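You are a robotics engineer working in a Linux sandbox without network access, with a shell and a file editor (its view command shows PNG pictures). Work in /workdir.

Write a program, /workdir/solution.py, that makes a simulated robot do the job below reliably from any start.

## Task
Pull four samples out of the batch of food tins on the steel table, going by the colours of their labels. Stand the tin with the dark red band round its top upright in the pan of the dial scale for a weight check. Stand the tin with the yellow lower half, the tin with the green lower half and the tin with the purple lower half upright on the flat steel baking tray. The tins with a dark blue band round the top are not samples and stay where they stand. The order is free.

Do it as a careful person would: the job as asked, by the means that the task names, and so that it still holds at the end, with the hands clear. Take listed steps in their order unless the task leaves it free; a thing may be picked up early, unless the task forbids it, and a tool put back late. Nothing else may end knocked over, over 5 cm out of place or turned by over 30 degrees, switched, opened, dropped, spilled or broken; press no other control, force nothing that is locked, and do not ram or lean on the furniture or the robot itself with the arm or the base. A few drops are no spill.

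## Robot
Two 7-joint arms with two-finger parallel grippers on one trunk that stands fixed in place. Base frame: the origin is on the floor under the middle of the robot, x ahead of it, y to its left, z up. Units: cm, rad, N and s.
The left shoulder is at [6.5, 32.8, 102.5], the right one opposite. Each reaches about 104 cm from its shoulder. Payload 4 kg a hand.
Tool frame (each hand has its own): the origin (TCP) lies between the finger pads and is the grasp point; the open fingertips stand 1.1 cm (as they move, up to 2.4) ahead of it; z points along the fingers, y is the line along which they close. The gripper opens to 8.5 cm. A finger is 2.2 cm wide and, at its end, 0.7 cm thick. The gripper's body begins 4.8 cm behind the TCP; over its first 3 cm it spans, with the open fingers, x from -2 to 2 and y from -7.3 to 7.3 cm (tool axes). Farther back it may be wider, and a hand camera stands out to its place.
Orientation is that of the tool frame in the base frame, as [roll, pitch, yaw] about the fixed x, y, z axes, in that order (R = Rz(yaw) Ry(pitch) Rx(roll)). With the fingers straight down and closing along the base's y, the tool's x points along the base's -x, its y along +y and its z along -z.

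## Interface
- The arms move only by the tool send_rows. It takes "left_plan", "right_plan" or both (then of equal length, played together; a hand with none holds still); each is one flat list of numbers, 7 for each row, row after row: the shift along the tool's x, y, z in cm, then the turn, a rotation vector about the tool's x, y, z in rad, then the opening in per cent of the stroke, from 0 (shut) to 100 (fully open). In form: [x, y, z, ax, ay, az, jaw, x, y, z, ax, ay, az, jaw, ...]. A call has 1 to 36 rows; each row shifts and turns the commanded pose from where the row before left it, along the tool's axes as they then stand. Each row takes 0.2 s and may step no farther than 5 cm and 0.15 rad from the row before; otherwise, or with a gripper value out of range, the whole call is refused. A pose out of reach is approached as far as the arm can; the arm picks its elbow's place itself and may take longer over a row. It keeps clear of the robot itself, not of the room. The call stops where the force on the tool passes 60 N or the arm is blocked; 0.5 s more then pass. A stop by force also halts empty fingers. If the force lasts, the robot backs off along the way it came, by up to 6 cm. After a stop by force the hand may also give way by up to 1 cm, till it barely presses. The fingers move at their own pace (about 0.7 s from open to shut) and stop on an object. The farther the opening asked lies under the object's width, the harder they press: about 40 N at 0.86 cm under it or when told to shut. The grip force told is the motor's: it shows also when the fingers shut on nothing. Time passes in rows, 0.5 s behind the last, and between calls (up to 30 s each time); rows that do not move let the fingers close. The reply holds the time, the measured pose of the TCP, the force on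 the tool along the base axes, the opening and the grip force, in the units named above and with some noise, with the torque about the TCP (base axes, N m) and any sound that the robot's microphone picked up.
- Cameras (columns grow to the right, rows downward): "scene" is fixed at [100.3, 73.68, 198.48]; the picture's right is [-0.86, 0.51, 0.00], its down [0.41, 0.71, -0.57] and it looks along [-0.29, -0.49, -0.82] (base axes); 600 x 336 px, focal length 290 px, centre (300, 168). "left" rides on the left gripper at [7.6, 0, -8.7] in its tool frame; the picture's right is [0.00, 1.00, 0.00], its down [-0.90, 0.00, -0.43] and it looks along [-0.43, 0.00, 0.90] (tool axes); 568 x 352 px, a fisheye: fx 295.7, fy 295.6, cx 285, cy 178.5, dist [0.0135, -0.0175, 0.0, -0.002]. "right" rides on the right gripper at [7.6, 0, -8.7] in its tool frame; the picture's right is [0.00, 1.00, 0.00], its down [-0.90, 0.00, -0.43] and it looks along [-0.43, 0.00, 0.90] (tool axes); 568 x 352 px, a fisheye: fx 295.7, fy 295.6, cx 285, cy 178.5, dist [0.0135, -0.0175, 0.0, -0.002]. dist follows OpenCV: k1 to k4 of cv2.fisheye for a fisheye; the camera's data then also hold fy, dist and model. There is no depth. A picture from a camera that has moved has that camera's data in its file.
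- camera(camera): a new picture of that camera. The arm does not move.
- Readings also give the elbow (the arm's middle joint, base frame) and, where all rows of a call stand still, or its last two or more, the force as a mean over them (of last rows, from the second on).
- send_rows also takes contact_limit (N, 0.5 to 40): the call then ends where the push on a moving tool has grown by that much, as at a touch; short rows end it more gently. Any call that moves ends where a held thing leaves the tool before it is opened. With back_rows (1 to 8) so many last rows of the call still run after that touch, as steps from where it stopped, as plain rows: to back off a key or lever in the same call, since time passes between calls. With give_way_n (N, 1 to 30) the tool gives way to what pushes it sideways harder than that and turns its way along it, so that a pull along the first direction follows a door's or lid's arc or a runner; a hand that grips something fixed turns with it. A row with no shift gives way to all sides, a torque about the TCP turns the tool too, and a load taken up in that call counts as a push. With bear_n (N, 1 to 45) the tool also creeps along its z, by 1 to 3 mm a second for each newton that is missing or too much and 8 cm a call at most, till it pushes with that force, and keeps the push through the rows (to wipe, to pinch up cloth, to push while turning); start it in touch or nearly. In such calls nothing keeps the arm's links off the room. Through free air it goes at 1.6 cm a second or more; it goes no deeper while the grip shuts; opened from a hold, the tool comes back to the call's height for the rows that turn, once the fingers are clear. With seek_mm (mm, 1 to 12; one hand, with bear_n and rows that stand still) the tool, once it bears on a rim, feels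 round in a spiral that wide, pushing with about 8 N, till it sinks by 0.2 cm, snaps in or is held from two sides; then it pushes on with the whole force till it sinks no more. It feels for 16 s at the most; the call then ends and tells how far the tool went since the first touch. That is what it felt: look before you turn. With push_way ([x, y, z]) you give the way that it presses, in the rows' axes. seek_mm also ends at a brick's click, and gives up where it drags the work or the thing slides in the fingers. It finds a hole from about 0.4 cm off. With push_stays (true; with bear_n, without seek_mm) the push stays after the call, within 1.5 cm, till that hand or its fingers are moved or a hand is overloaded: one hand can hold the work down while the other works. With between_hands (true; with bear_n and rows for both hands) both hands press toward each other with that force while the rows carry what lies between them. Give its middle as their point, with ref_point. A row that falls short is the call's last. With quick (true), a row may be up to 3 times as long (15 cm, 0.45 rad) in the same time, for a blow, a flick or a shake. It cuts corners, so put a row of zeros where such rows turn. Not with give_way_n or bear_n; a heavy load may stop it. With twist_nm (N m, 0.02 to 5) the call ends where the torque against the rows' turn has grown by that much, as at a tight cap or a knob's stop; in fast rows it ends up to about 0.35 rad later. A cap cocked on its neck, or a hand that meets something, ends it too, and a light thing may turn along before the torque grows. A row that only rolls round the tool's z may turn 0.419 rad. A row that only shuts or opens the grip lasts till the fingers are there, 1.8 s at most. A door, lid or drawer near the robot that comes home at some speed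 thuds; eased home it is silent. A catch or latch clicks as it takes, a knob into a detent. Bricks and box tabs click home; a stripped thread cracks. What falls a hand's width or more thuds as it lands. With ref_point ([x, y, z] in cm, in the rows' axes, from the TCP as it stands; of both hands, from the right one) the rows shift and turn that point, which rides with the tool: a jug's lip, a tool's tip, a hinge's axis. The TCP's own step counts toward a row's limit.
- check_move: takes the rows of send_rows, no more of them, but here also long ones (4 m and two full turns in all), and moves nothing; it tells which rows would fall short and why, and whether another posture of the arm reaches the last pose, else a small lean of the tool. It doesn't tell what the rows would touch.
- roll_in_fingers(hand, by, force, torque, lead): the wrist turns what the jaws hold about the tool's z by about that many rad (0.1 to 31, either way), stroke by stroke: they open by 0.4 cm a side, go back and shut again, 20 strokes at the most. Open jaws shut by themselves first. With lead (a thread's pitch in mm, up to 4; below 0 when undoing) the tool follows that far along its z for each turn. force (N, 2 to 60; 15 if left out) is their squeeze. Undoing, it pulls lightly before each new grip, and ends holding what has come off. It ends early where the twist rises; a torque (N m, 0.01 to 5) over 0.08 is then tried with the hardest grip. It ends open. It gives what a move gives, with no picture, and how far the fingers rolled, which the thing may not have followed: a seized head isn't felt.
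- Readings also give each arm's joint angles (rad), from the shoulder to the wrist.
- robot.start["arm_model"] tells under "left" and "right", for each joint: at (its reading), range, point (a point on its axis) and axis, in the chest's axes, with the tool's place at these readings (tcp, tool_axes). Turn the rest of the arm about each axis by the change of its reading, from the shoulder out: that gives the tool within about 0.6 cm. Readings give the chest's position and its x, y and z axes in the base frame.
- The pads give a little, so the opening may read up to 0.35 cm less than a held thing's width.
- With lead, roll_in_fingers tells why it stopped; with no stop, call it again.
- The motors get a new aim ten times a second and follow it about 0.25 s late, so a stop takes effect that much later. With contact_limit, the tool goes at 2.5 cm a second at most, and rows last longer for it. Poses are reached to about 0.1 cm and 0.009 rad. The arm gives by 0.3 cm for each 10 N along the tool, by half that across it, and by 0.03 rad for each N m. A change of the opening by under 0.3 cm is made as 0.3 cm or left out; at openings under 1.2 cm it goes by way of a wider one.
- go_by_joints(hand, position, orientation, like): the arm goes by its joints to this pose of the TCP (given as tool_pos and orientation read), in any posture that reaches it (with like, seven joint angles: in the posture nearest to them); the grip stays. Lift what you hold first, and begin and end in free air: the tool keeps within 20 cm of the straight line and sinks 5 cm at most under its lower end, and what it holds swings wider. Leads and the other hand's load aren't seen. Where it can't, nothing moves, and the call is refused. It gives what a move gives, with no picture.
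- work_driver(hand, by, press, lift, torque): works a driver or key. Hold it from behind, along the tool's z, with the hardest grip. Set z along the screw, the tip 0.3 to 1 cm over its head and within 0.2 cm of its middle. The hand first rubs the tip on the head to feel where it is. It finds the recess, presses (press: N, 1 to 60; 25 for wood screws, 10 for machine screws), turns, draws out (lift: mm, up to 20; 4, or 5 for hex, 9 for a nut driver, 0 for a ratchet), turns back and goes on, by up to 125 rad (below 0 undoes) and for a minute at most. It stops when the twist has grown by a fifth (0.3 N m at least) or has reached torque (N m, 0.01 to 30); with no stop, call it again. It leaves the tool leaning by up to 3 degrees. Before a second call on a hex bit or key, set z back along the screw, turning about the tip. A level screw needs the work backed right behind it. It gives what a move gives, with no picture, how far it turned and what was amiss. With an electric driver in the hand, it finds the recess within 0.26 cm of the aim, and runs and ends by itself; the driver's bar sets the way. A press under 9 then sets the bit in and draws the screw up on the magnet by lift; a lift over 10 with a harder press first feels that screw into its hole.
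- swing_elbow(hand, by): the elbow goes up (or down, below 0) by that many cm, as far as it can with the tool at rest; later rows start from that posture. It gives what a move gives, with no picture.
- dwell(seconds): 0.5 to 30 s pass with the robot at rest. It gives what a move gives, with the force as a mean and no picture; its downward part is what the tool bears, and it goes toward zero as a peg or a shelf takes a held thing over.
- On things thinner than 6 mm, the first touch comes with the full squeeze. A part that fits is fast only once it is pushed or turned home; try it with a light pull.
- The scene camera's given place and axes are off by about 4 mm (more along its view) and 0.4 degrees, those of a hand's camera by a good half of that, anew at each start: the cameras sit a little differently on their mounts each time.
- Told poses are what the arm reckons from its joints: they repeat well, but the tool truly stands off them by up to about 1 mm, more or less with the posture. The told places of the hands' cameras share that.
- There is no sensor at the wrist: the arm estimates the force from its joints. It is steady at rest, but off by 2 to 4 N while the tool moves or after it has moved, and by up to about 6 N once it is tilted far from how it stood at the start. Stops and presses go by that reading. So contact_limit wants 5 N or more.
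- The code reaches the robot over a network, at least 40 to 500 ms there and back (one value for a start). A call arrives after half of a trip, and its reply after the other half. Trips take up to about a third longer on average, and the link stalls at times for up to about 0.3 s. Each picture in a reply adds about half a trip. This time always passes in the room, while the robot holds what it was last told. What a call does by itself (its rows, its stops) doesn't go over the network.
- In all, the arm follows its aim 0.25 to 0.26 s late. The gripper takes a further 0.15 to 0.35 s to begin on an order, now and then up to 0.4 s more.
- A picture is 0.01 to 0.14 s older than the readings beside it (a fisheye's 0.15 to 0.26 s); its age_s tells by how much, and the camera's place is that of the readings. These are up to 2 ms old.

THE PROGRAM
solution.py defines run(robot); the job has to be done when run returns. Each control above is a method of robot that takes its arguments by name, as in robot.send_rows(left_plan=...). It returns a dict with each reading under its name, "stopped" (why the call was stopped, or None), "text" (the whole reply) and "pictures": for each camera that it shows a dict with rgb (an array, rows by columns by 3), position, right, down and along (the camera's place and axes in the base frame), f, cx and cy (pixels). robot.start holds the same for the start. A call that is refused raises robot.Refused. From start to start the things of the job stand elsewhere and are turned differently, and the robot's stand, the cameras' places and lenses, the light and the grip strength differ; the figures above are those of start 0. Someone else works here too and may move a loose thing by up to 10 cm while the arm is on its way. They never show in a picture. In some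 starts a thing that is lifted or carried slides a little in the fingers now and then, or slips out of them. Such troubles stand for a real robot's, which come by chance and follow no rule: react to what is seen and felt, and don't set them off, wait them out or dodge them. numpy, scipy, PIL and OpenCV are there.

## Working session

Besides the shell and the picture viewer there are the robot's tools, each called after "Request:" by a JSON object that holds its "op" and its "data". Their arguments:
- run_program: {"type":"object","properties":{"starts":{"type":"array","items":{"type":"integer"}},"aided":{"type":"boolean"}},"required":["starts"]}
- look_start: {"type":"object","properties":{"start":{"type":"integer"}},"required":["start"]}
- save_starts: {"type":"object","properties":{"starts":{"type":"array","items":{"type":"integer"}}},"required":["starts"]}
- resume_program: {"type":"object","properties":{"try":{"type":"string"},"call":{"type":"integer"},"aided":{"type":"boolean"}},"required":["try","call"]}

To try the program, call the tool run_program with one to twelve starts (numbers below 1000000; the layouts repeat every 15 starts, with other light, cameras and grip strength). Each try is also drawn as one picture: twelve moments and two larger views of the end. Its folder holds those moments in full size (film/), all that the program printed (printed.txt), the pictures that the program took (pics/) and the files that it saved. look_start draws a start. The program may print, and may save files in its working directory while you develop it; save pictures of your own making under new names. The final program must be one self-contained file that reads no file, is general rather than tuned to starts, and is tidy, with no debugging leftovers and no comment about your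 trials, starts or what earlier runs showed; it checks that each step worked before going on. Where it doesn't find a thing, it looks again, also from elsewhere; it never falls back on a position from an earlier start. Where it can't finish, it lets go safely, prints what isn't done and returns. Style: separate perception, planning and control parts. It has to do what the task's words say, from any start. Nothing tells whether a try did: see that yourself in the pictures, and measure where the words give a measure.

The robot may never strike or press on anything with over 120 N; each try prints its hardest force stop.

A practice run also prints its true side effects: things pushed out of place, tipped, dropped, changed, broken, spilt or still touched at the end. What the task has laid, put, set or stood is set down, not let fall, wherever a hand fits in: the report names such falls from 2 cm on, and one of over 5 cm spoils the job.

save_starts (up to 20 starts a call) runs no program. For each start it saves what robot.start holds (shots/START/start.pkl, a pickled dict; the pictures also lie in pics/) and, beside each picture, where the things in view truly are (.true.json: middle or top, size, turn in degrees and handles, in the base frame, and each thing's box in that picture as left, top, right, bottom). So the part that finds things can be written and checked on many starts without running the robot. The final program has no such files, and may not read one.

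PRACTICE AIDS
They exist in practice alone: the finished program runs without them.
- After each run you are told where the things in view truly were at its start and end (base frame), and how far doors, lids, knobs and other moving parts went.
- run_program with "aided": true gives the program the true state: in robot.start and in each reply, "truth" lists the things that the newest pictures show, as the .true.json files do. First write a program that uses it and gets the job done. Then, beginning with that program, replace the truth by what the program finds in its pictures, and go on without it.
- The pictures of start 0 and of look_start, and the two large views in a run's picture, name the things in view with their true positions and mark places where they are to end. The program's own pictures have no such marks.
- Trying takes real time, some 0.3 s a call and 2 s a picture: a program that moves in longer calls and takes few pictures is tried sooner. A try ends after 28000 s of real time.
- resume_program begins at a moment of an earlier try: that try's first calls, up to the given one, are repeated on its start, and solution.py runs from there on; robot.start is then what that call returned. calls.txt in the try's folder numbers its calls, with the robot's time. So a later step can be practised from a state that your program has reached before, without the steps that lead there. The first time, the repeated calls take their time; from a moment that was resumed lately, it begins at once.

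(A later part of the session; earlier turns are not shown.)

View /workdir/dev/m0.png

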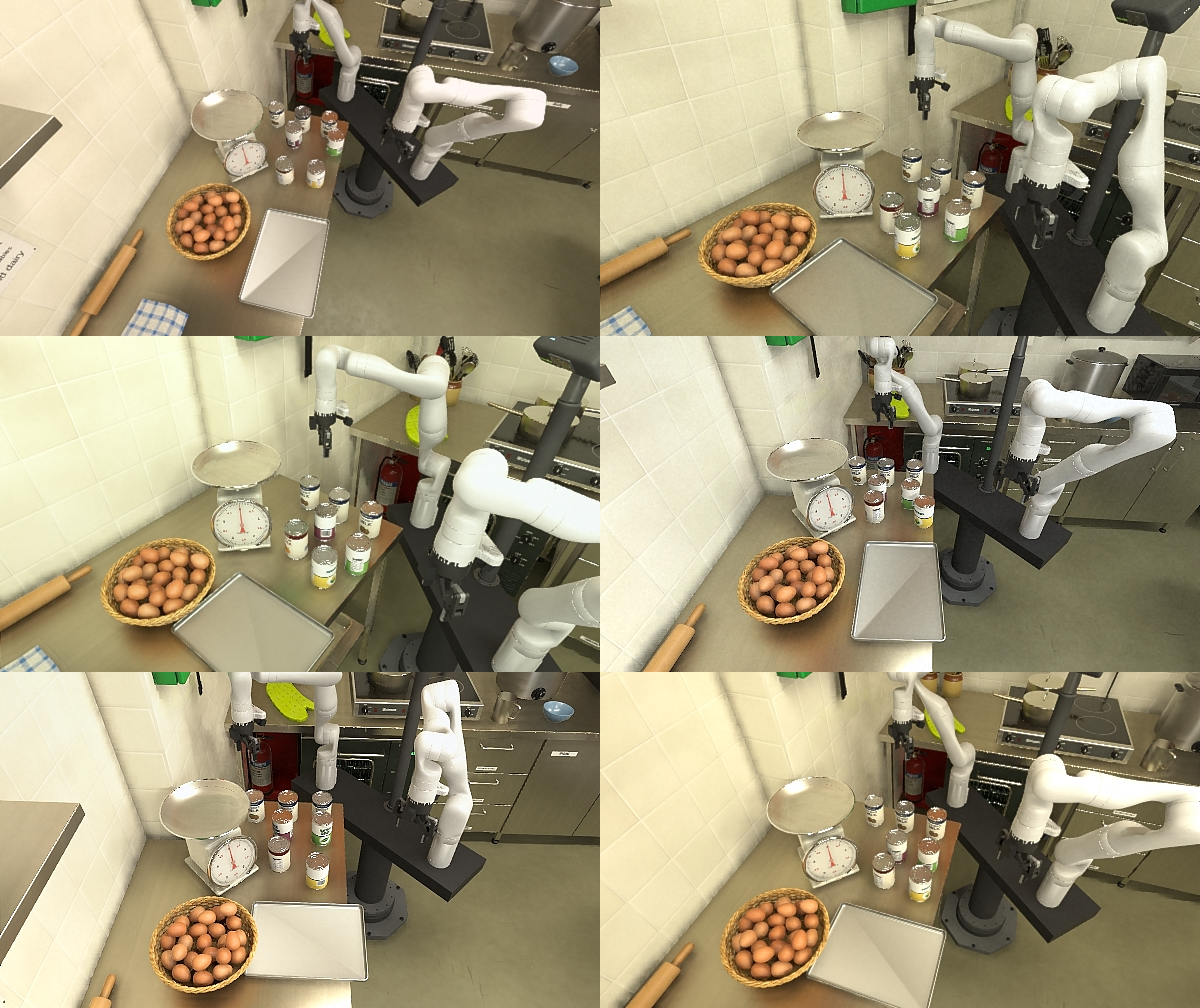

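View /workdir/dev/m6.png

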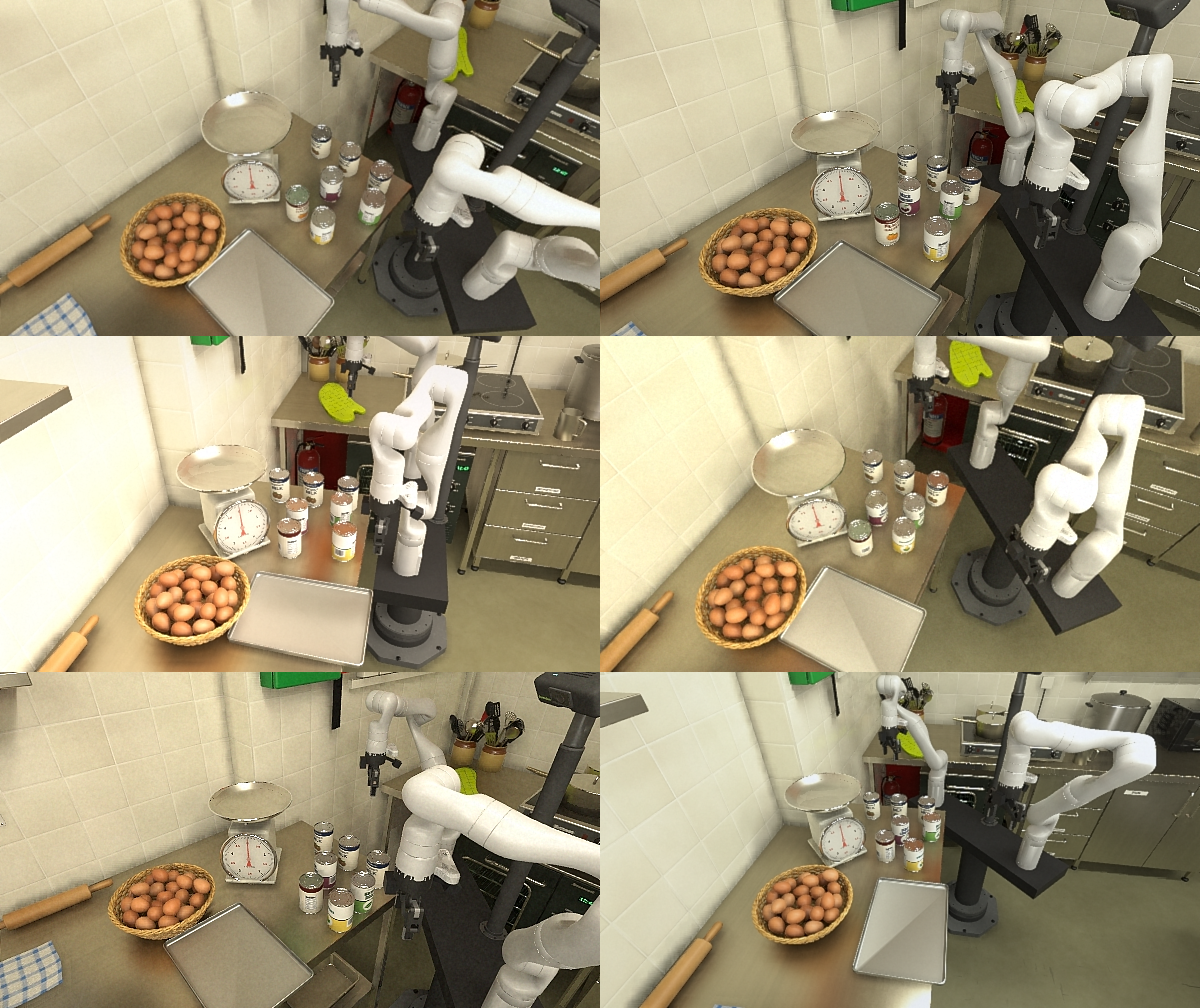

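View /workdir/dev/m12.png

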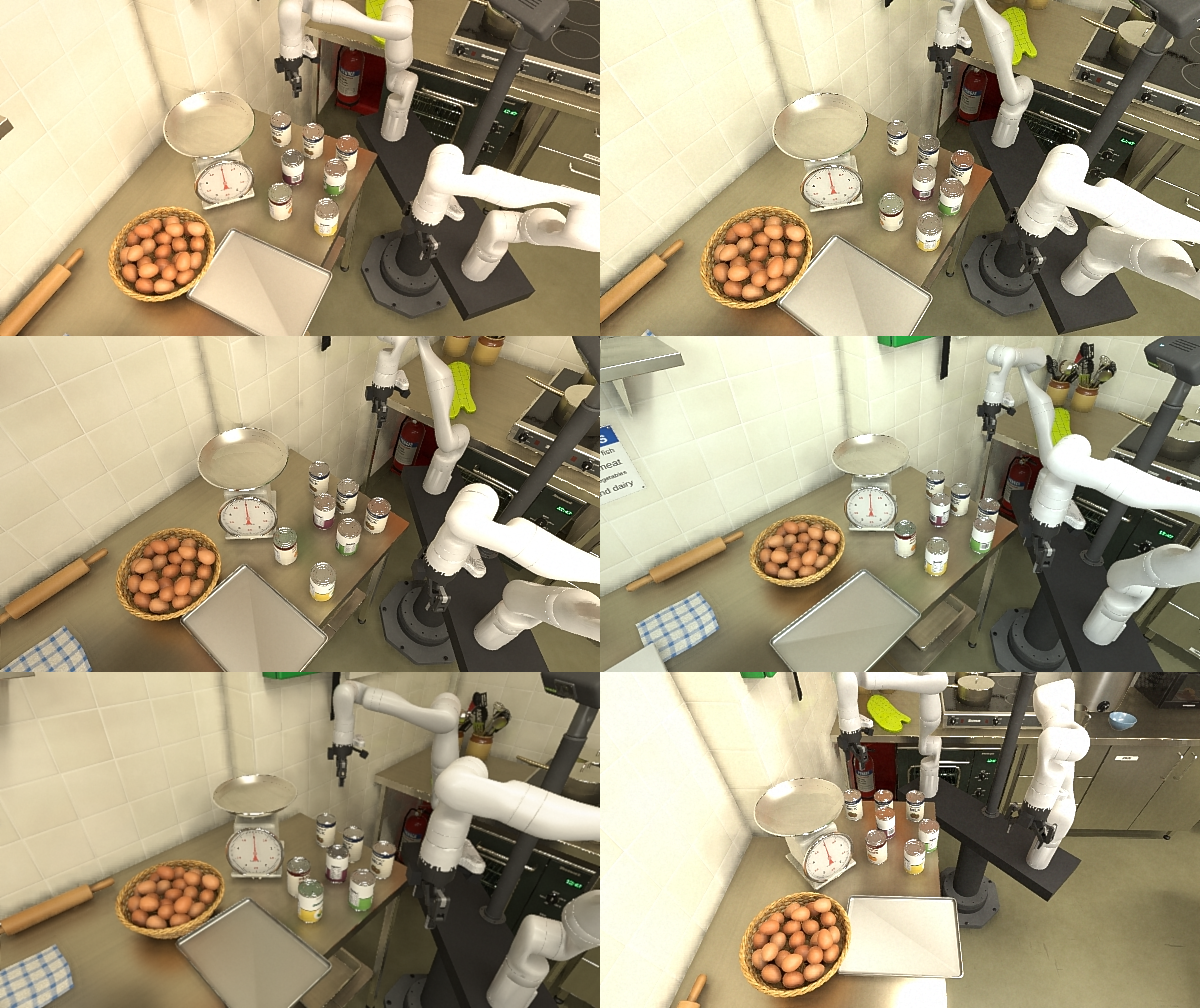

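Request:
{"op": "save_starts", "data": {"starts": [20,21,22,23,24,25,26,27,28,29,30,31,32,33,34,35,36,37,38,39]}}

```text
shots/20: start.pkl, pics/000_scene.true.json, pics/000_right.true.json, pics/000_left.true.json
shots/21: start.pkl, pics/000_scene.true.json, pics/000_right.true.json, pics/000_left.true.json
shots/22: start.pkl, pics/000_scene.true.json, pics/000_right.true.json, pics/000_left.true.json
shots/23: start.pkl, pics/000_scene.true.json, pics/000_right.true.json, pics/000_left.true.json
shots/24: start.pkl, pics/000_scene.true.json, pics/000_right.true.json, pics/000_left.true.json
shots/25: start.pkl, pics/000_scene.true.json, pics/000_right.true.json, pics/000_left.true.json
shots/26: start.pkl, pics/000_scene.true.json, pics/000_right.true.json, pics/000_left.true.json
shots/27: start.pkl, pics/000_scene.true.json, pics/000_right.true.json, pics/000_left.true.json
shots/28: start.pkl, pics/000_scene.true.json, pics/000_right.true.json, pics/000_left.true.json
shots/29: start.pkl, pics/000_scene.true.json, pics/000_right.true.json, pics/000_left.true.json
shots/30: start.pkl, pics/000_scene.true.json, pics/000_right.true.json, pics/000_left.true.json
shots/31: start.pkl, pics/000_scene.true.json, pics/000_right.true.json, pics/000_left.true.json
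shots/32: start.pkl, pics/000_scene.true.json, pics/000_right.true.json, pics/000_left.true.json
shots/33: start.pkl, pics/000_scene.true.json, pics/000_right.true.json, pics/000_left.true.json
shots/34: start.pkl, pics/000_scene.true.json, pics/000_right.true.json, pics/000_left.true.json
shots/35: start.pkl, pics/000_scene.true.json, pics/000_right.true.json, pics/000_left.true.json
shots/36: start.pkl, pics/000_scene.true.json, pics/000_right.true.json, pics/000_left.true.json
shots/37: start.pkl, pics/000_scene.true.json, pics/000_right.true.json, pics/000_left.true.json
shots/38: start.pkl, pics/000_scene.true.json, pics/000_right.true.json, pics/000_left.true.json
shots/39: start.pkl, pics/000_scene.true.json, pics/000_right.true.json, pics/000_left.true.json
```

Request:
{"op": "save_starts", "data": {"starts": [40,41,42,43,44,45,46,47,48,49,50,51,52,53,54,55,56,57,58,59]}}

```text
shots/40: start.pkl, pics/000_scene.true.json, pics/000_right.true.json, pics/000_left.true.json
shots/41: start.pkl, pics/000_scene.true.json, pics/000_right.true.json, pics/000_left.true.json
shots/42: start.pkl, pics/000_scene.true.json, pics/000_right.true.json, pics/000_left.true.json
shots/43: start.pkl, pics/000_scene.true.json, pics/000_right.true.json, pics/000_left.true.json
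shots/44: start.pkl, pics/000_scene.true.json, pics/000_right.true.json, pics/000_left.true.json
shots/45: start.pkl, pics/000_scene.true.json, pics/000_right.true.json, pics/000_left.true.json
shots/46: start.pkl, pics/000_scene.true.json, pics/000_right.true.json, pics/000_left.true.json
shots/47: start.pkl, pics/000_scene.true.json, pics/000_right.true.json, pics/000_left.true.json
shots/48: start.pkl, pics/000_scene.true.json, pics/000_right.true.json, pics/000_left.true.json
shots/49: start.pkl, pics/000_scene.true.json, pics/000_right.true.json, pics/000_left.true.json
shots/50: start.pkl, pics/000_scene.true.json, pics/000_right.true.json, pics/000_left.true.json
shots/51: start.pkl, pics/000_scene.true.json, pics/000_right.true.json, pics/000_left.true.json
shots/52: start.pkl, pics/000_scene.true.json, pics/000_right.true.json, pics/000_left.true.json
shots/53: start.pkl, pics/000_scene.true.json, pics/000_right.true.json, pics/000_left.true.json
shots/54: start.pkl, pics/000_scene.true.json, pics/000_right.true.json, pics/000_left.true.json
shots/55: start.pkl, pics/000_scene.true.json, pics/000_right.true.json, pics/000_left.true.json
shots/56: start.pkl, pics/000_scene.true.json, pics/000_right.true.json, pics/000_left.true.json
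shots/57: start.pkl, pics/000_scene.true.json, pics/000_right.true.json, pics/000_left.true.json
shots/58: start.pkl, pics/000_scene.true.json, pics/000_right.true.json, pics/000_left.true.json
shots/59: start.pkl, pics/000_scene.true.json, pics/000_right.true.json, pics/000_left.true.json
```

```bash
cd /workdir && python3 -c "
import json,pickle,numpy as np,cv2
for i in range(18,60):
    s=pickle.load(open(f'shots/{i}/start.pkl','rb'))
    t=json.load(open(f'shots/{i}/pics/000_scene.true.json'))
    p=s['pictures']['scene']
    d={th['name']:th.get('centre',th.get('top')) for th in t['things'][::-1]}
    print(i,'cam',p['position'],p['along'],p['f'],'L',s['left_tool_pos'],'R',s['right_tool_pos'],d.get('scale pan'),d.get('baking tray'), s['pictures']['left']['f'],s['pictures']['left']['dist'])
ims=[cv2.resize(cv2.imread(f'shots/{i}/pics/000_scene.png'),None,fx=2/3,fy=2/3,interpolation=cv2.INTER_AREA) for i in range(18,60)]
for k in range(0,42,21):
    sub=ims[k:k+21]
    cv2.imwrite(f'dev/n{k}.png',np.vstack([np.hstack(sub[j:j+3]) for j in range(0,21,3)]))
"
```

```text
18 cam [ 39.23 -54.95 193.13] [ 0.2306  0.5683 -0.7898] 461.6 L [37.33, 33.49, 112.87] R [37.39, -33.55, 112.93] [80.2, -21.9, 112.8] [77.7, 25.8, 90.4] 295.7 [ 0.0135 -0.0175  0.     -0.002 ]
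19 cam [ 21.68 -48.57 191.04] [ 0.4113  0.5019 -0.7609] 461.6 L [37.37, 33.57, 112.9] R [37.41, -33.54, 112.91] [80.2, -14.8, 112.8] [78.2, 30.0, 90.4] 295.7 [ 0.0135 -0.0175  0.     -0.002 ]
20 cam [ 74.03  71.63 188.19] [-0.1254 -0.6674 -0.7341] 356.4 L [37.43, 33.57, 113.01] R [49.9, -33.57, 113.01] [80.2, -14.8, 112.8] [78.2, 30.0, 90.4] 295.7 [ 0.0135 -0.0175  0.     -0.002 ]
21 cam [103.79  76.25 176.87] [-0.4021 -0.6122 -0.6808] 310.4 L [37.39, 33.56, 112.9] R [49.9, -33.49, 112.94] [80.2, -7.8, 112.8] [78.2, 37.0, 90.4] 295.7 [ 0.0135 -0.0175  0.     -0.002 ]
22 cam [124.29  61.16 167.32] [-0.595  -0.517  -0.6154] 304.1 L [37.33, 33.59, 112.92] R [49.91, -33.51, 112.93] [80.2, -14.8, 112.8] [78.2, 30.0, 90.4] 295.7 [ 0.0135 -0.0175  0.     -0.002 ]
23 cam [ 29.45 113.13 191.32] [ 0.1439 -0.6    -0.787 ] 325.2 L [37.38, 33.53, 112.92] R [37.43, -33.56, 112.91] [67.2, 46.2, 112.8] [34.1, 76.5, 90.4] 295.7 [ 0.0135 -0.0175  0.     -0.002 ]
24 cam [ 81.61  77.52 180.23] [-0.1941 -0.7263 -0.6594] 350.0 L [37.34, 33.54, 112.95] R [49.87, -33.56, 112.87] [83.7, -18.4, 112.8] [81.8, 26.4, 90.4] 295.7 [ 0.0135 -0.0175  0.     -0.002 ]
25 cam [ 80.33 114.4  192.27] [-0.1261 -0.8072 -0.5767] 461.6 L [37.36, 33.55, 112.89] R [37.37, -33.54, 112.9] [80.2, -14.8, 112.8] [78.2, 30.0, 90.4] 295.7 [ 0.0135 -0.0175  0.     -0.002 ]
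26 cam [ 73.99  79.75 187.64] [-0.0932 -0.6796 -0.7277] 321.8 L [37.4, 33.51, 112.89] R [49.9, -33.53, 112.93] [80.2, -14.8, 112.8] [79.2, 35.6, 90.4] 295.7 [ 0.0135 -0.0175  0.     -0.002 ]
27 cam [124.22  53.67 169.25] [-0.6038 -0.4868 -0.6312] 307.2 L [37.34, 33.56, 112.96] R [49.91, -33.52, 112.93] [80.2, -21.9, 112.8] [78.2, 22.9, 90.4] 295.7 [ 0.0135 -0.0175  0.     -0.002 ]
28 cam [100.59  63.61 185.44] [-0.3818 -0.5376 -0.7518] 312.7 L [37.37, 33.5, 112.92] R [49.9, -33.58, 112.96] [80.2, -14.8, 112.8] [78.2, 30.0, 90.4] 295.7 [ 0.0135 -0.0175  0.     -0.002 ]
29 cam [ 72.5   84.47 181.41] [-0.0649 -0.7494 -0.6589] 353.7 L [37.36, 33.52, 112.94] R [37.37, -33.54, 112.93] [83.7, -11.3, 112.8] [81.8, 33.5, 90.4] 295.7 [ 0.0135 -0.0175  0.     -0.002 ]
30 cam [ 91.18  76.2  199.82] [-0.2258 -0.5218 -0.8227] 299.8 L [37.33, 33.55, 112.91] R [37.38, -33.57, 112.94] [83.7, -11.3, 112.8] [87.6, 42.5, 90.4] 295.7 [ 0.0135 -0.0175  0.     -0.002 ]
31 cam [ 94.25  82.4  168.65] [-0.3463 -0.7324 -0.5862] 324.9 L [37.36, 33.55, 112.91] R [37.34, -33.52, 112.91] [80.2, -14.8, 112.8] [78.2, 30.0, 90.4] 295.7 [ 0.0135 -0.0175  0.     -0.002 ]
32 cam [108.22  68.72 169.48] [-0.4786 -0.6313 -0.6102] 316.4 L [37.32, 33.55, 112.92] R [49.9, -33.54, 112.94] [80.2, -21.9, 112.8] [78.2, 22.9, 90.4] 295.7 [ 0.0135 -0.0175  0.     -0.002 ]
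33 cam [ 73.07  61.65 197.77] [-0.1326 -0.5614 -0.8168] 334.0 L [37.38, 33.52, 112.95] R [37.45, -33.54, 112.97] [80.2, -21.9, 112.8] [77.7, 25.8, 90.4] 295.7 [ 0.0135 -0.0175  0.     -0.002 ]
34 cam [ 88.37  75.79 179.99] [-0.2868 -0.6679 -0.6867] 331.4 L [37.33, 33.55, 112.94] R [49.9, -33.54, 112.94] [80.2, -14.8, 112.8] [78.2, 30.0, 90.4] 295.7 [ 0.0135 -0.0175  0.     -0.002 ]
35 cam [112.99  51.61 186.55] [-0.4719 -0.4217 -0.7743] 304.9 L [37.35, 33.52, 112.96] R [37.37, -33.5, 112.91] [80.2, -14.8, 112.8] [78.2, 30.0, 90.4] 295.7 [ 0.0135 -0.0175  0.     -0.002 ]
36 cam [ 64.91  93.88 170.52] [ 0.0165 -0.8199 -0.5723] 340.8 L [37.32, 33.54, 112.94] R [37.39, -33.56, 112.91] [80.2, -7.8, 112.8] [78.2, 37.0, 90.4] 295.7 [ 0.0135 -0.0175  0.     -0.002 ]
37 cam [ 99.43  95.64 207.24] [-0.2882 -0.6443 -0.7084] 453.1 L [37.34, 33.56, 112.94] R [49.9, -33.43, 112.95] [80.2, -14.8, 112.8] [78.2, 30.0, 90.4] 295.7 [ 0.0135 -0.0175  0.     -0.002 ]
38 cam [-14.12  72.29 205.56] [ 0.4626 -0.3192 -0.8271] 372.4 L [37.42, 33.59, 112.98] R [37.37, -33.46, 112.92] [67.2, 46.2, 112.8] [34.1, 76.5, 90.4] 295.7 [ 0.0135 -0.0175  0.     -0.002 ]
39 cam [116.87  59.99 177.68] [-0.502  -0.5141 -0.6955] 309.7 L [37.38, 33.58, 112.89] R [37.36, -33.53, 112.94] [83.7, -18.4, 112.8] [81.8, 26.4, 90.4] 295.7 [ 0.0135 -0.0175  0.     -0.002 ]
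40 cam [ 93.6   71.75 181.8 ] [-0.3299 -0.6216 -0.7105] 323.5 L [37.35, 33.52, 112.97] R [49.89, -33.54, 112.93] [80.2, -14.8, 112.8] [78.2, 30.0, 90.4] 295.7 [ 0.0135 -0.0175  0.     -0.002 ]
41 cam [ 71.26  84.51 184.77] [-0.0528 -0.7243 -0.6874] 331.7 L [37.35, 33.62, 112.91] R [37.37, -33.58, 112.91] [80.2, -14.8, 112.8] [79.2, 35.6, 90.4] 295.7 [ 0.0135 -0.0175  0.     -0.002 ]
42 cam [ 98.86  51.45 191.05] [-0.3696 -0.4686 -0.8024] 319.1 L [37.39, 33.56, 112.91] R [49.89, -33.53, 112.92] [80.2, -21.9, 112.8] [78.2, 22.9, 90.4] 295.7 [ 0.0135 -0.0175  0.     -0.002 ]
43 cam [116.67  65.23 171.31] [-0.5286 -0.5522 -0.6447] 305.5 L [37.32, 33.56, 112.94] R [37.44, -33.58, 112.98] [80.2, -14.8, 112.8] [78.2, 30.0, 90.4] 295.7 [ 0.0135 -0.0175  0.     -0.002 ]
44 cam [112.72  55.38 189.65] [-0.4341 -0.4253 -0.7942] 307.8 L [37.32, 33.62, 112.92] R [37.37, -33.54, 112.89] [83.7, -11.3, 112.8] [81.8, 33.5, 90.4] 295.7 [ 0.0135 -0.0175  0.     -0.002 ]
45 cam [108.39  95.08 225.13] [-0.2785 -0.5238 -0.8051] 394.9 L [37.37, 33.55, 112.97] R [37.38, -33.53, 112.93] [83.7, -11.3, 112.8] [87.6, 42.5, 90.4] 295.7 [ 0.0135 -0.0175  0.     -0.002 ]
46 cam [ 52.91  68.81 193.22] [ 0.1019 -0.6392 -0.7623] 345.1 L [37.36, 33.6, 112.9] R [37.38, -33.57, 112.92] [80.2, -14.8, 112.8] [78.2, 30.0, 90.4] 295.7 [ 0.0135 -0.0175  0.     -0.002 ]
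47 cam [100.03  73.85 169.53] [-0.4115 -0.6882 -0.5976] 322.8 L [37.42, 33.53, 112.93] R [49.89, -33.53, 112.94] [80.2, -21.9, 112.8] [78.2, 22.9, 90.4] 295.7 [ 0.0135 -0.0175  0.     -0.002 ]
48 cam [ 75.32  77.31 183.35] [-0.1359 -0.7163 -0.6844] 329.8 L [37.39, 33.54, 112.94] R [37.44, -33.55, 112.99] [80.2, -21.9, 112.8] [77.7, 25.8, 90.4] 295.7 [ 0.0135 -0.0175  0.     -0.002 ]
49 cam [ 58.76  84.12 177.33] [ 0.0704 -0.7787 -0.6235] 343.2 L [37.31, 33.55, 112.87] R [37.36, -33.55, 112.92] [80.2, -14.8, 112.8] [78.2, 30.0, 90.4] 295.7 [ 0.0135 -0.0175  0.     -0.002 ]
50 cam [112.89  74.82 217.9 ] [-0.3706 -0.4804 -0.7949] 429.9 L [37.33, 33.6, 112.92] R [49.9, -33.53, 112.95] [80.2, -14.8, 112.8] [78.2, 30.0, 90.4] 295.7 [ 0.0135 -0.0175  0.     -0.002 ]
51 cam [ 78.69  90.75 171.27] [-0.1505 -0.7968 -0.5852] 345.0 L [37.39, 33.53, 112.94] R [49.91, -33.52, 112.93] [80.2, -7.8, 112.8] [78.2, 37.0, 90.4] 295.7 [ 0.0135 -0.0175  0.     -0.002 ]
52 cam [107.89  56.66 186.78] [-0.4337 -0.4674 -0.7704] 308.5 L [37.35, 33.52, 112.93] R [37.35, -33.54, 112.91] [80.2, -14.8, 112.8] [78.2, 30.0, 90.4] 295.7 [ 0.0135 -0.0175  0.     -0.002 ]
53 cam [ 44.13 118.94 185.14] [-2.000e-04 -6.539e-01 -7.565e-01] 307.5 L [37.32, 33.59, 112.93] R [37.4, -33.51, 112.94] [67.2, 46.2, 112.8] [34.1, 76.5, 90.4] 295.7 [ 0.0135 -0.0175  0.     -0.002 ]
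54 cam [120.82  91.36 200.24] [-0.4204 -0.6132 -0.6688] 443.5 L [37.35, 33.55, 112.92] R [37.38, -33.55, 112.91] [83.7, -18.4, 112.8] [81.8, 26.4, 90.4] 295.7 [ 0.0135 -0.0175  0.     -0.002 ]
55 cam [ 78.42  70.66 189.39] [-0.1918 -0.6285 -0.7538] 349.1 L [37.33, 33.56, 112.92] R [37.36, -33.59, 112.91] [80.2, -14.8, 112.8] [78.2, 30.0, 90.4] 295.7 [ 0.0135 -0.0175  0.     -0.002 ]
56 cam [ 97.46  90.6  166.61] [-0.3431 -0.7409 -0.5773] 300.9 L [37.41, 33.53, 112.91] R [37.37, -33.56, 112.94] [80.2, -14.8, 112.8] [79.2, 35.6, 90.4] 295.7 [ 0.0135 -0.0175  0.     -0.002 ]
57 cam [111.32  62.3  174.07] [-0.4957 -0.5646 -0.6599] 314.1 L [37.35, 33.54, 112.94] R [49.91, -33.54, 112.96] [80.2, -21.9, 112.8] [78.2, 22.9, 90.4] 295.7 [ 0.0135 -0.0175  0.     -0.002 ]
58 cam [103.93  81.09 163.21] [-0.4338 -0.7163 -0.5465] 317.6 L [37.33, 33.57, 112.94] R [49.89, -33.53, 112.95] [80.2, -14.8, 112.8] [78.2, 30.0, 90.4] 295.7 [ 0.0135 -0.0175  0.     -0.002 ]
59 cam [ 87.14  75.89 186.75] [-0.2437 -0.6324 -0.7353] 338.8 L [37.33, 33.54, 112.93] R [37.37, -33.57, 113.0] [83.7, -11.3, 112.8] [81.8, 33.5, 90.4] 295.7 [ 0.0135 -0.0175  0.     -0.002 ]
```

View /workdir/dev/n0.png

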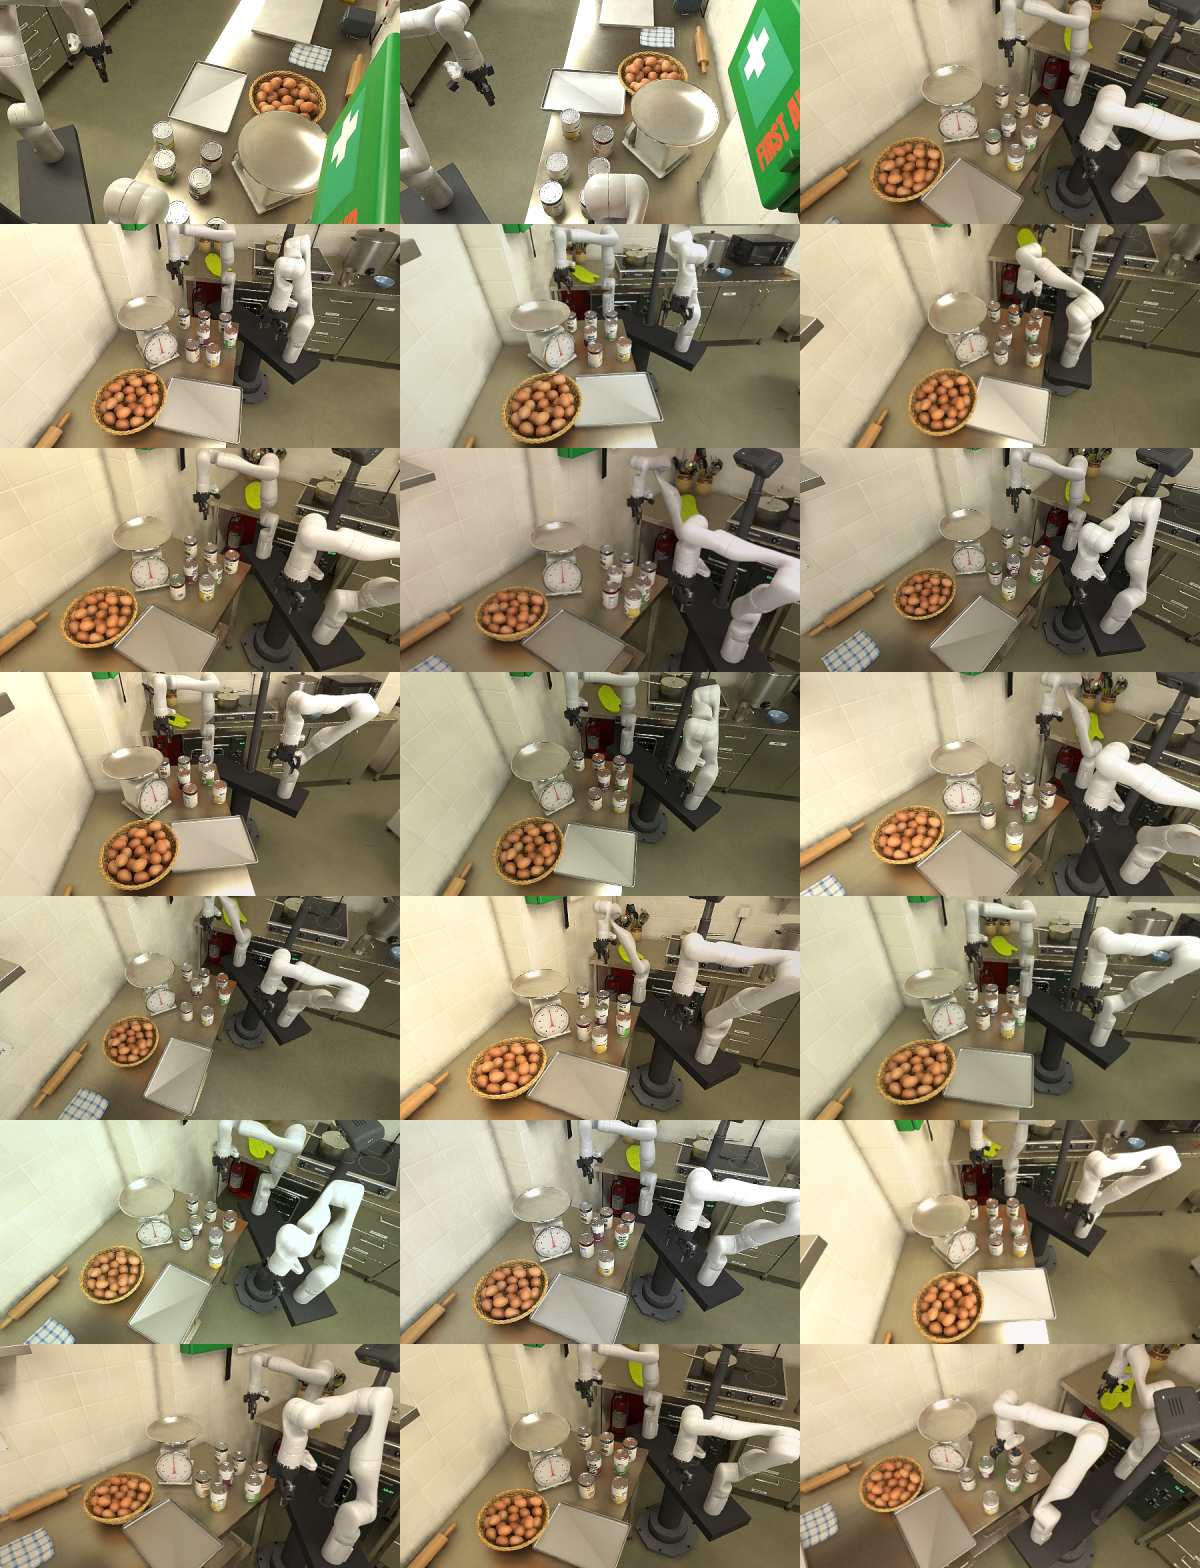

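View /workdir/dev/n21.png

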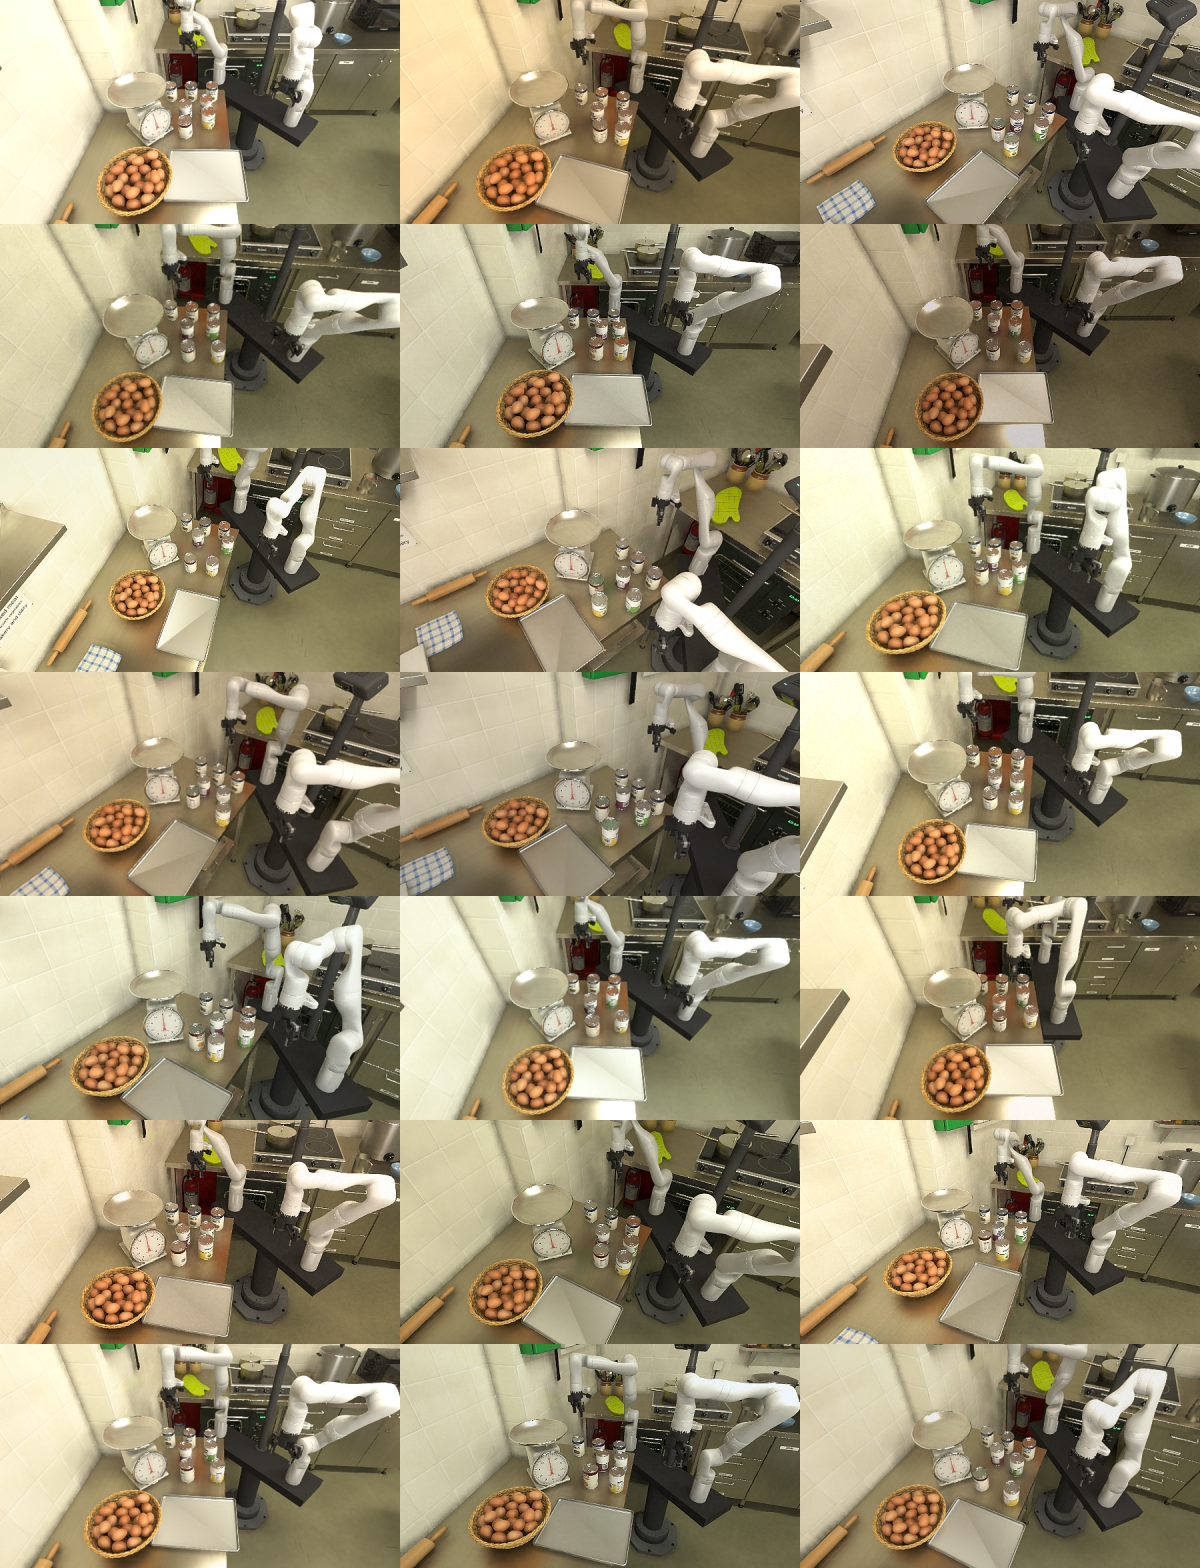

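```bash
cd /workdir && cat > solution.py <<'EOF'
import numpy as np, pickle
from scipy.spatial.transform import Rotation as Rot

def pose(r, h):
    return np.array(r[h+'_tool_pos']), Rot.from_euler('xyz', r[h+'_orientation']).as_matrix()

def tool(yaw, tilt):
    u = np.array([np.cos(yaw), np.sin(yaw), 0]); k = np.array([0,0,1.])
    z = u*np.sin(tilt) - k*np.cos(tilt); x = u*np.cos(tilt) + k*np.sin(tilt)
    return np.column_stack([x, np.cross(z, x), z])

def rows(p0, R0, p1, R1, jaw, roll=None):
    rv = Rot.from_matrix(R0.T @ R1).as_rotvec() if roll is None else np.array([0,0,roll])
    n = int(max(1, np.ceil(np.linalg.norm(p1-p0)/4), np.ceil(np.linalg.norm(rv)/0.14)))
    out = []; R = R0
    for i in range(n):
        out += list(R.T @ (p1-p0)/n) + list(rv/n) + [jaw]
        R = R @ Rot.from_rotvec(rv/n).as_matrix()
    return [float(v) for v in out]

def run(robot):
    r = robot.start
    print(r.get('truth'))
    p, R = pose(r, 'left'); q, Q = pose(r, 'right')
    up = np.array([0,0,15.])
    c = robot.check_move(left_plan=rows(p,R,p+up,R,100,-np.pi))
    print(c)
    c = robot.check_move(left_plan=[0,0,-10,0,0,0,100, -60,0,0,0,0,0,100])
    print(c)
    c = robot.check_move(left_plan=[0,0,-10,0,0,0,100, 0,0,0,0,0,3.0,100])
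    print(c)
    r = robot.send_rows(left_plan=rows(p,R,p+up,R,100,-np.pi), right_plan=rows(q,Q,q+up,Q,100,np.pi))
    print(r['text'], list(r), list(r['pictures']))
    for hand, pos, yaw, tilt in [('left',(42,25,135),-0.5,0.8), ('left',(45,12,125),-0.5,0.6), ('left',(55,35,130),0.1,0.9), ('left',(40,35,130),0.0,0.6),('right',(45,-25,135),0.5,0.9),('right',(60,0,112),0.6,0.8),('right',(58,-5,135),0.5,0.8),('right',(68,-16,135),0.27,0.8)]:
        p, R = pose(r, hand)
        r = robot.send_rows(**{hand+'_plan': rows(p,R,np.array(pos,float),tool(yaw,tilt),100)})
        print(r['text'], list(r['pictures']))
        c = robot.camera(camera=hand)
        print(c['text'], list(c))
    c = robot.camera(camera='scene')
EOF
```

```text
(no output)
```

Request:
{"op": "run_program", "data": {"starts": [0], "aided": true}}

```text
start 0: the program ran to its end; ended at 22 s after 21 calls; force stops 0; side effects: none; picture: runs/004_start0/film.png
truly, at the start (base frame, cm): peach halves tin middle [71.2, 10.7, 95.5], turned -114.0 degrees; scale pan top [83.7, -11.3, 112.8], turned 135.0 degrees; sweetcorn tin middle [60.8, 18.8, 95.5], turned -40.0 degrees; baking tray top [87.6, 42.5, 90.4], turned 47.0 degrees; garden peas tin middle [43.9, 8.6, 95.5], turned 60.0 degrees; black cherries tin middle [57.9, -5.0, 95.5], turned -4.0 degrees; coconut milk tin middle [58.7, -20.5, 95.5], turned 135.0 degrees; coconut milk tin middle [49.5, -11.3, 95.5], turned 135.0 degrees; coconut milk tin middle [40.3, -2.1, 95.5], turned 135.0 degrees
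truly, at the end (base frame, cm): peach halves tin middle [71.2, 10.7, 95.5], turned -114.0 degrees; scale pan top [83.7, -11.3, 112.8], turned 135.0 degrees; sweetcorn tin middle [60.8, 18.8, 95.5], turned -40.0 degrees; baking tray top [87.6, 42.5, 90.4], turned 47.0 degrees; garden peas tin middle [43.9, 8.6, 95.5], turned 60.0 degrees; black cherries tin middle [57.9, -5.0, 95.5], turned -4.0 degrees; scale pan middle [83.7, -11.3, 114.7], turned 135.0 degrees; dial scale cradle middle [83.7, -11.3, 112.0], slid to -0.0 (shut -0.2, open 1.6); first aid box door middle [65.1, -36.9, 159.8], turned to 0.0 degrees (shut 0.0, open 110.0); dial scale middle [83.7, -8.3, 99.8], turned -180.0 degrees; coconut milk tin middle [58.7, -20.5, 95.5], turned 135.0 degrees; dial scale needle middle [83.7, 0.1, 100.7], turned to -0.0 degrees (shut -60.0, open 380.0); coconut milk tin middle [49.5, -11.3, 95.5], turned 135.0 degrees
truly, parts that move: first aid box door turns from 0 (shut) to 110 (open) degrees: 0 at the start, 0 to 0 on the way, 0 at the end; fire blanket slides from 0 (shut) to 200 (open) mm: 0 at the start, 0 to 0 on the way, 0 at the end; dial scale needle turns from -60 (shut) to 380 (open) degrees: -0 at the start, -0 to -0 on the way, -0 at the end; dial scale cradle slides from -2 (shut) to 16 (open) mm: -0 at the start, -0 to -0 on the way, -0 at the end
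ft_tool_pos: [40.02, 34.95, 129.95]
left_orientation: [-3.135, -0.606, 0.002]
left_wrist_force: [0.0, -0.2, -0.7]
left_torque: [-0.08, -0.18, -0.16]
left_width: 8.53
left_grasp_force: 0.0
left_joint angles: [0.894, -0.394, 0.459, 1.464, 0.412, 1.461, -0.342]
left_elbow: [-3.5, 45.8, 141.4]
right_tool_pos: [60.02, -0.03, 111.88]
right_orientation: [3.133, -0.805, 0.611]
right_wrist_force: [-1.7, 3.2, -0.4]
right_torque: [-0.28, -0.54, -0.34]
right_width: 8.53
right_grasp_force: 0.0
right_joint angles: [1.408, 0.531, 1.398, 1.646, -1.159, 0.834, 0.948]
right_elbow: [10.58, -11.6, 138.4]
right joints allow a turn about the tool's z of: [4.014, -3.84]
chest position: [0.0, 0.0, 102.47]
chest axes: [[1.0, 0.0001, 0.0], [-0.0001, 1.0, 0.0], [0.0, 0.0, 1.0]] []
taken ['stopped', 'text', 'taken', 'truth', 'pictures']
t: 20.4
left_tool_pos: [40.02, 34.95, 129.94]
left_orientation: [-3.135, -0.606, 0.0]
left_wrist_force: [0.3, -0.5, -1.2]
left_torque: [-0.02, -0.21, -0.11]
left_width: 8.53
left_grasp_force: 0.1
left_joint angles: [0.894, -0.394, 0.459, 1.464, 0.412, 1.461, -0.344]
left_elbow: [-3.5, 45.8, 141.4]
right_tool_pos: [58.01, -4.9, 135.1]
right_orientation: [3.139, -0.796, 0.498]
right_wrist_force: [-1.7, 1.7, -1.2]
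right_torque: [-0.17, -0.49, -0.06]
right_width: 8.53
right_grasp_force: 0.1
right_joint angles: [1.323, 0.428, 1.609, 0.976, -0.862, 1.401, 0.429]
right_elbow: [11.59, -15.81, 140.51]
right joints allow a turn about the tool's z of: [3.491, -2.793]
chest position: [0.01, 0.0, 102.47]
chest axes: [[1.0, 0.0, -0.0001], [0.0, 1.0, -0.0001], [0.0001, 0.0001, 1.0]] []
taken ['stopped', 'text', 'taken', 'truth', 'pictures']
t: 21.9
left_tool_pos: [40.0, 34.97, 129.95]
left_orientation: [-3.135, -0.606, 0.002]
left_wrist_force: [0.3, 0.2, -0.8]
left_torque: [-0.1, -0.18, -0.14]
left_width: 8.53
left_grasp_force: 0.0
left_joint angles: [0.894, -0.394, 0.459, 1.464, 0.412, 1.461, -0.344]
left_elbow: [-3.5, 45.8, 141.4]
right_tool_pos: [68.09, -16.04, 134.91]
right_orientation: [-3.135, -0.801, 0.269]
right_wrist_force: [-1.4, 2.9, -1.0]
right_torque: [-0.35, -0.41, -0.24]
right_width: 8.53
right_grasp_force: 0.1
right_joint angles: [0.841, 0.52, 1.463, 0.785, -0.984, 1.447, 0.377]
right_elbow: [21.09, -17.7, 138.71]
right joints allow a turn about the tool's z of: [3.491, -2.793]
chest position: [-0.01, 0.01, 102.47]
chest axes: [[1.0, 0.0, 0.0001], [0.0, 1.0, -0.0001], [-0.0001, 0.0001, 1.0]] []
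taken ['stopped', 'text', 'taken', 'truth', 'pictures']
```

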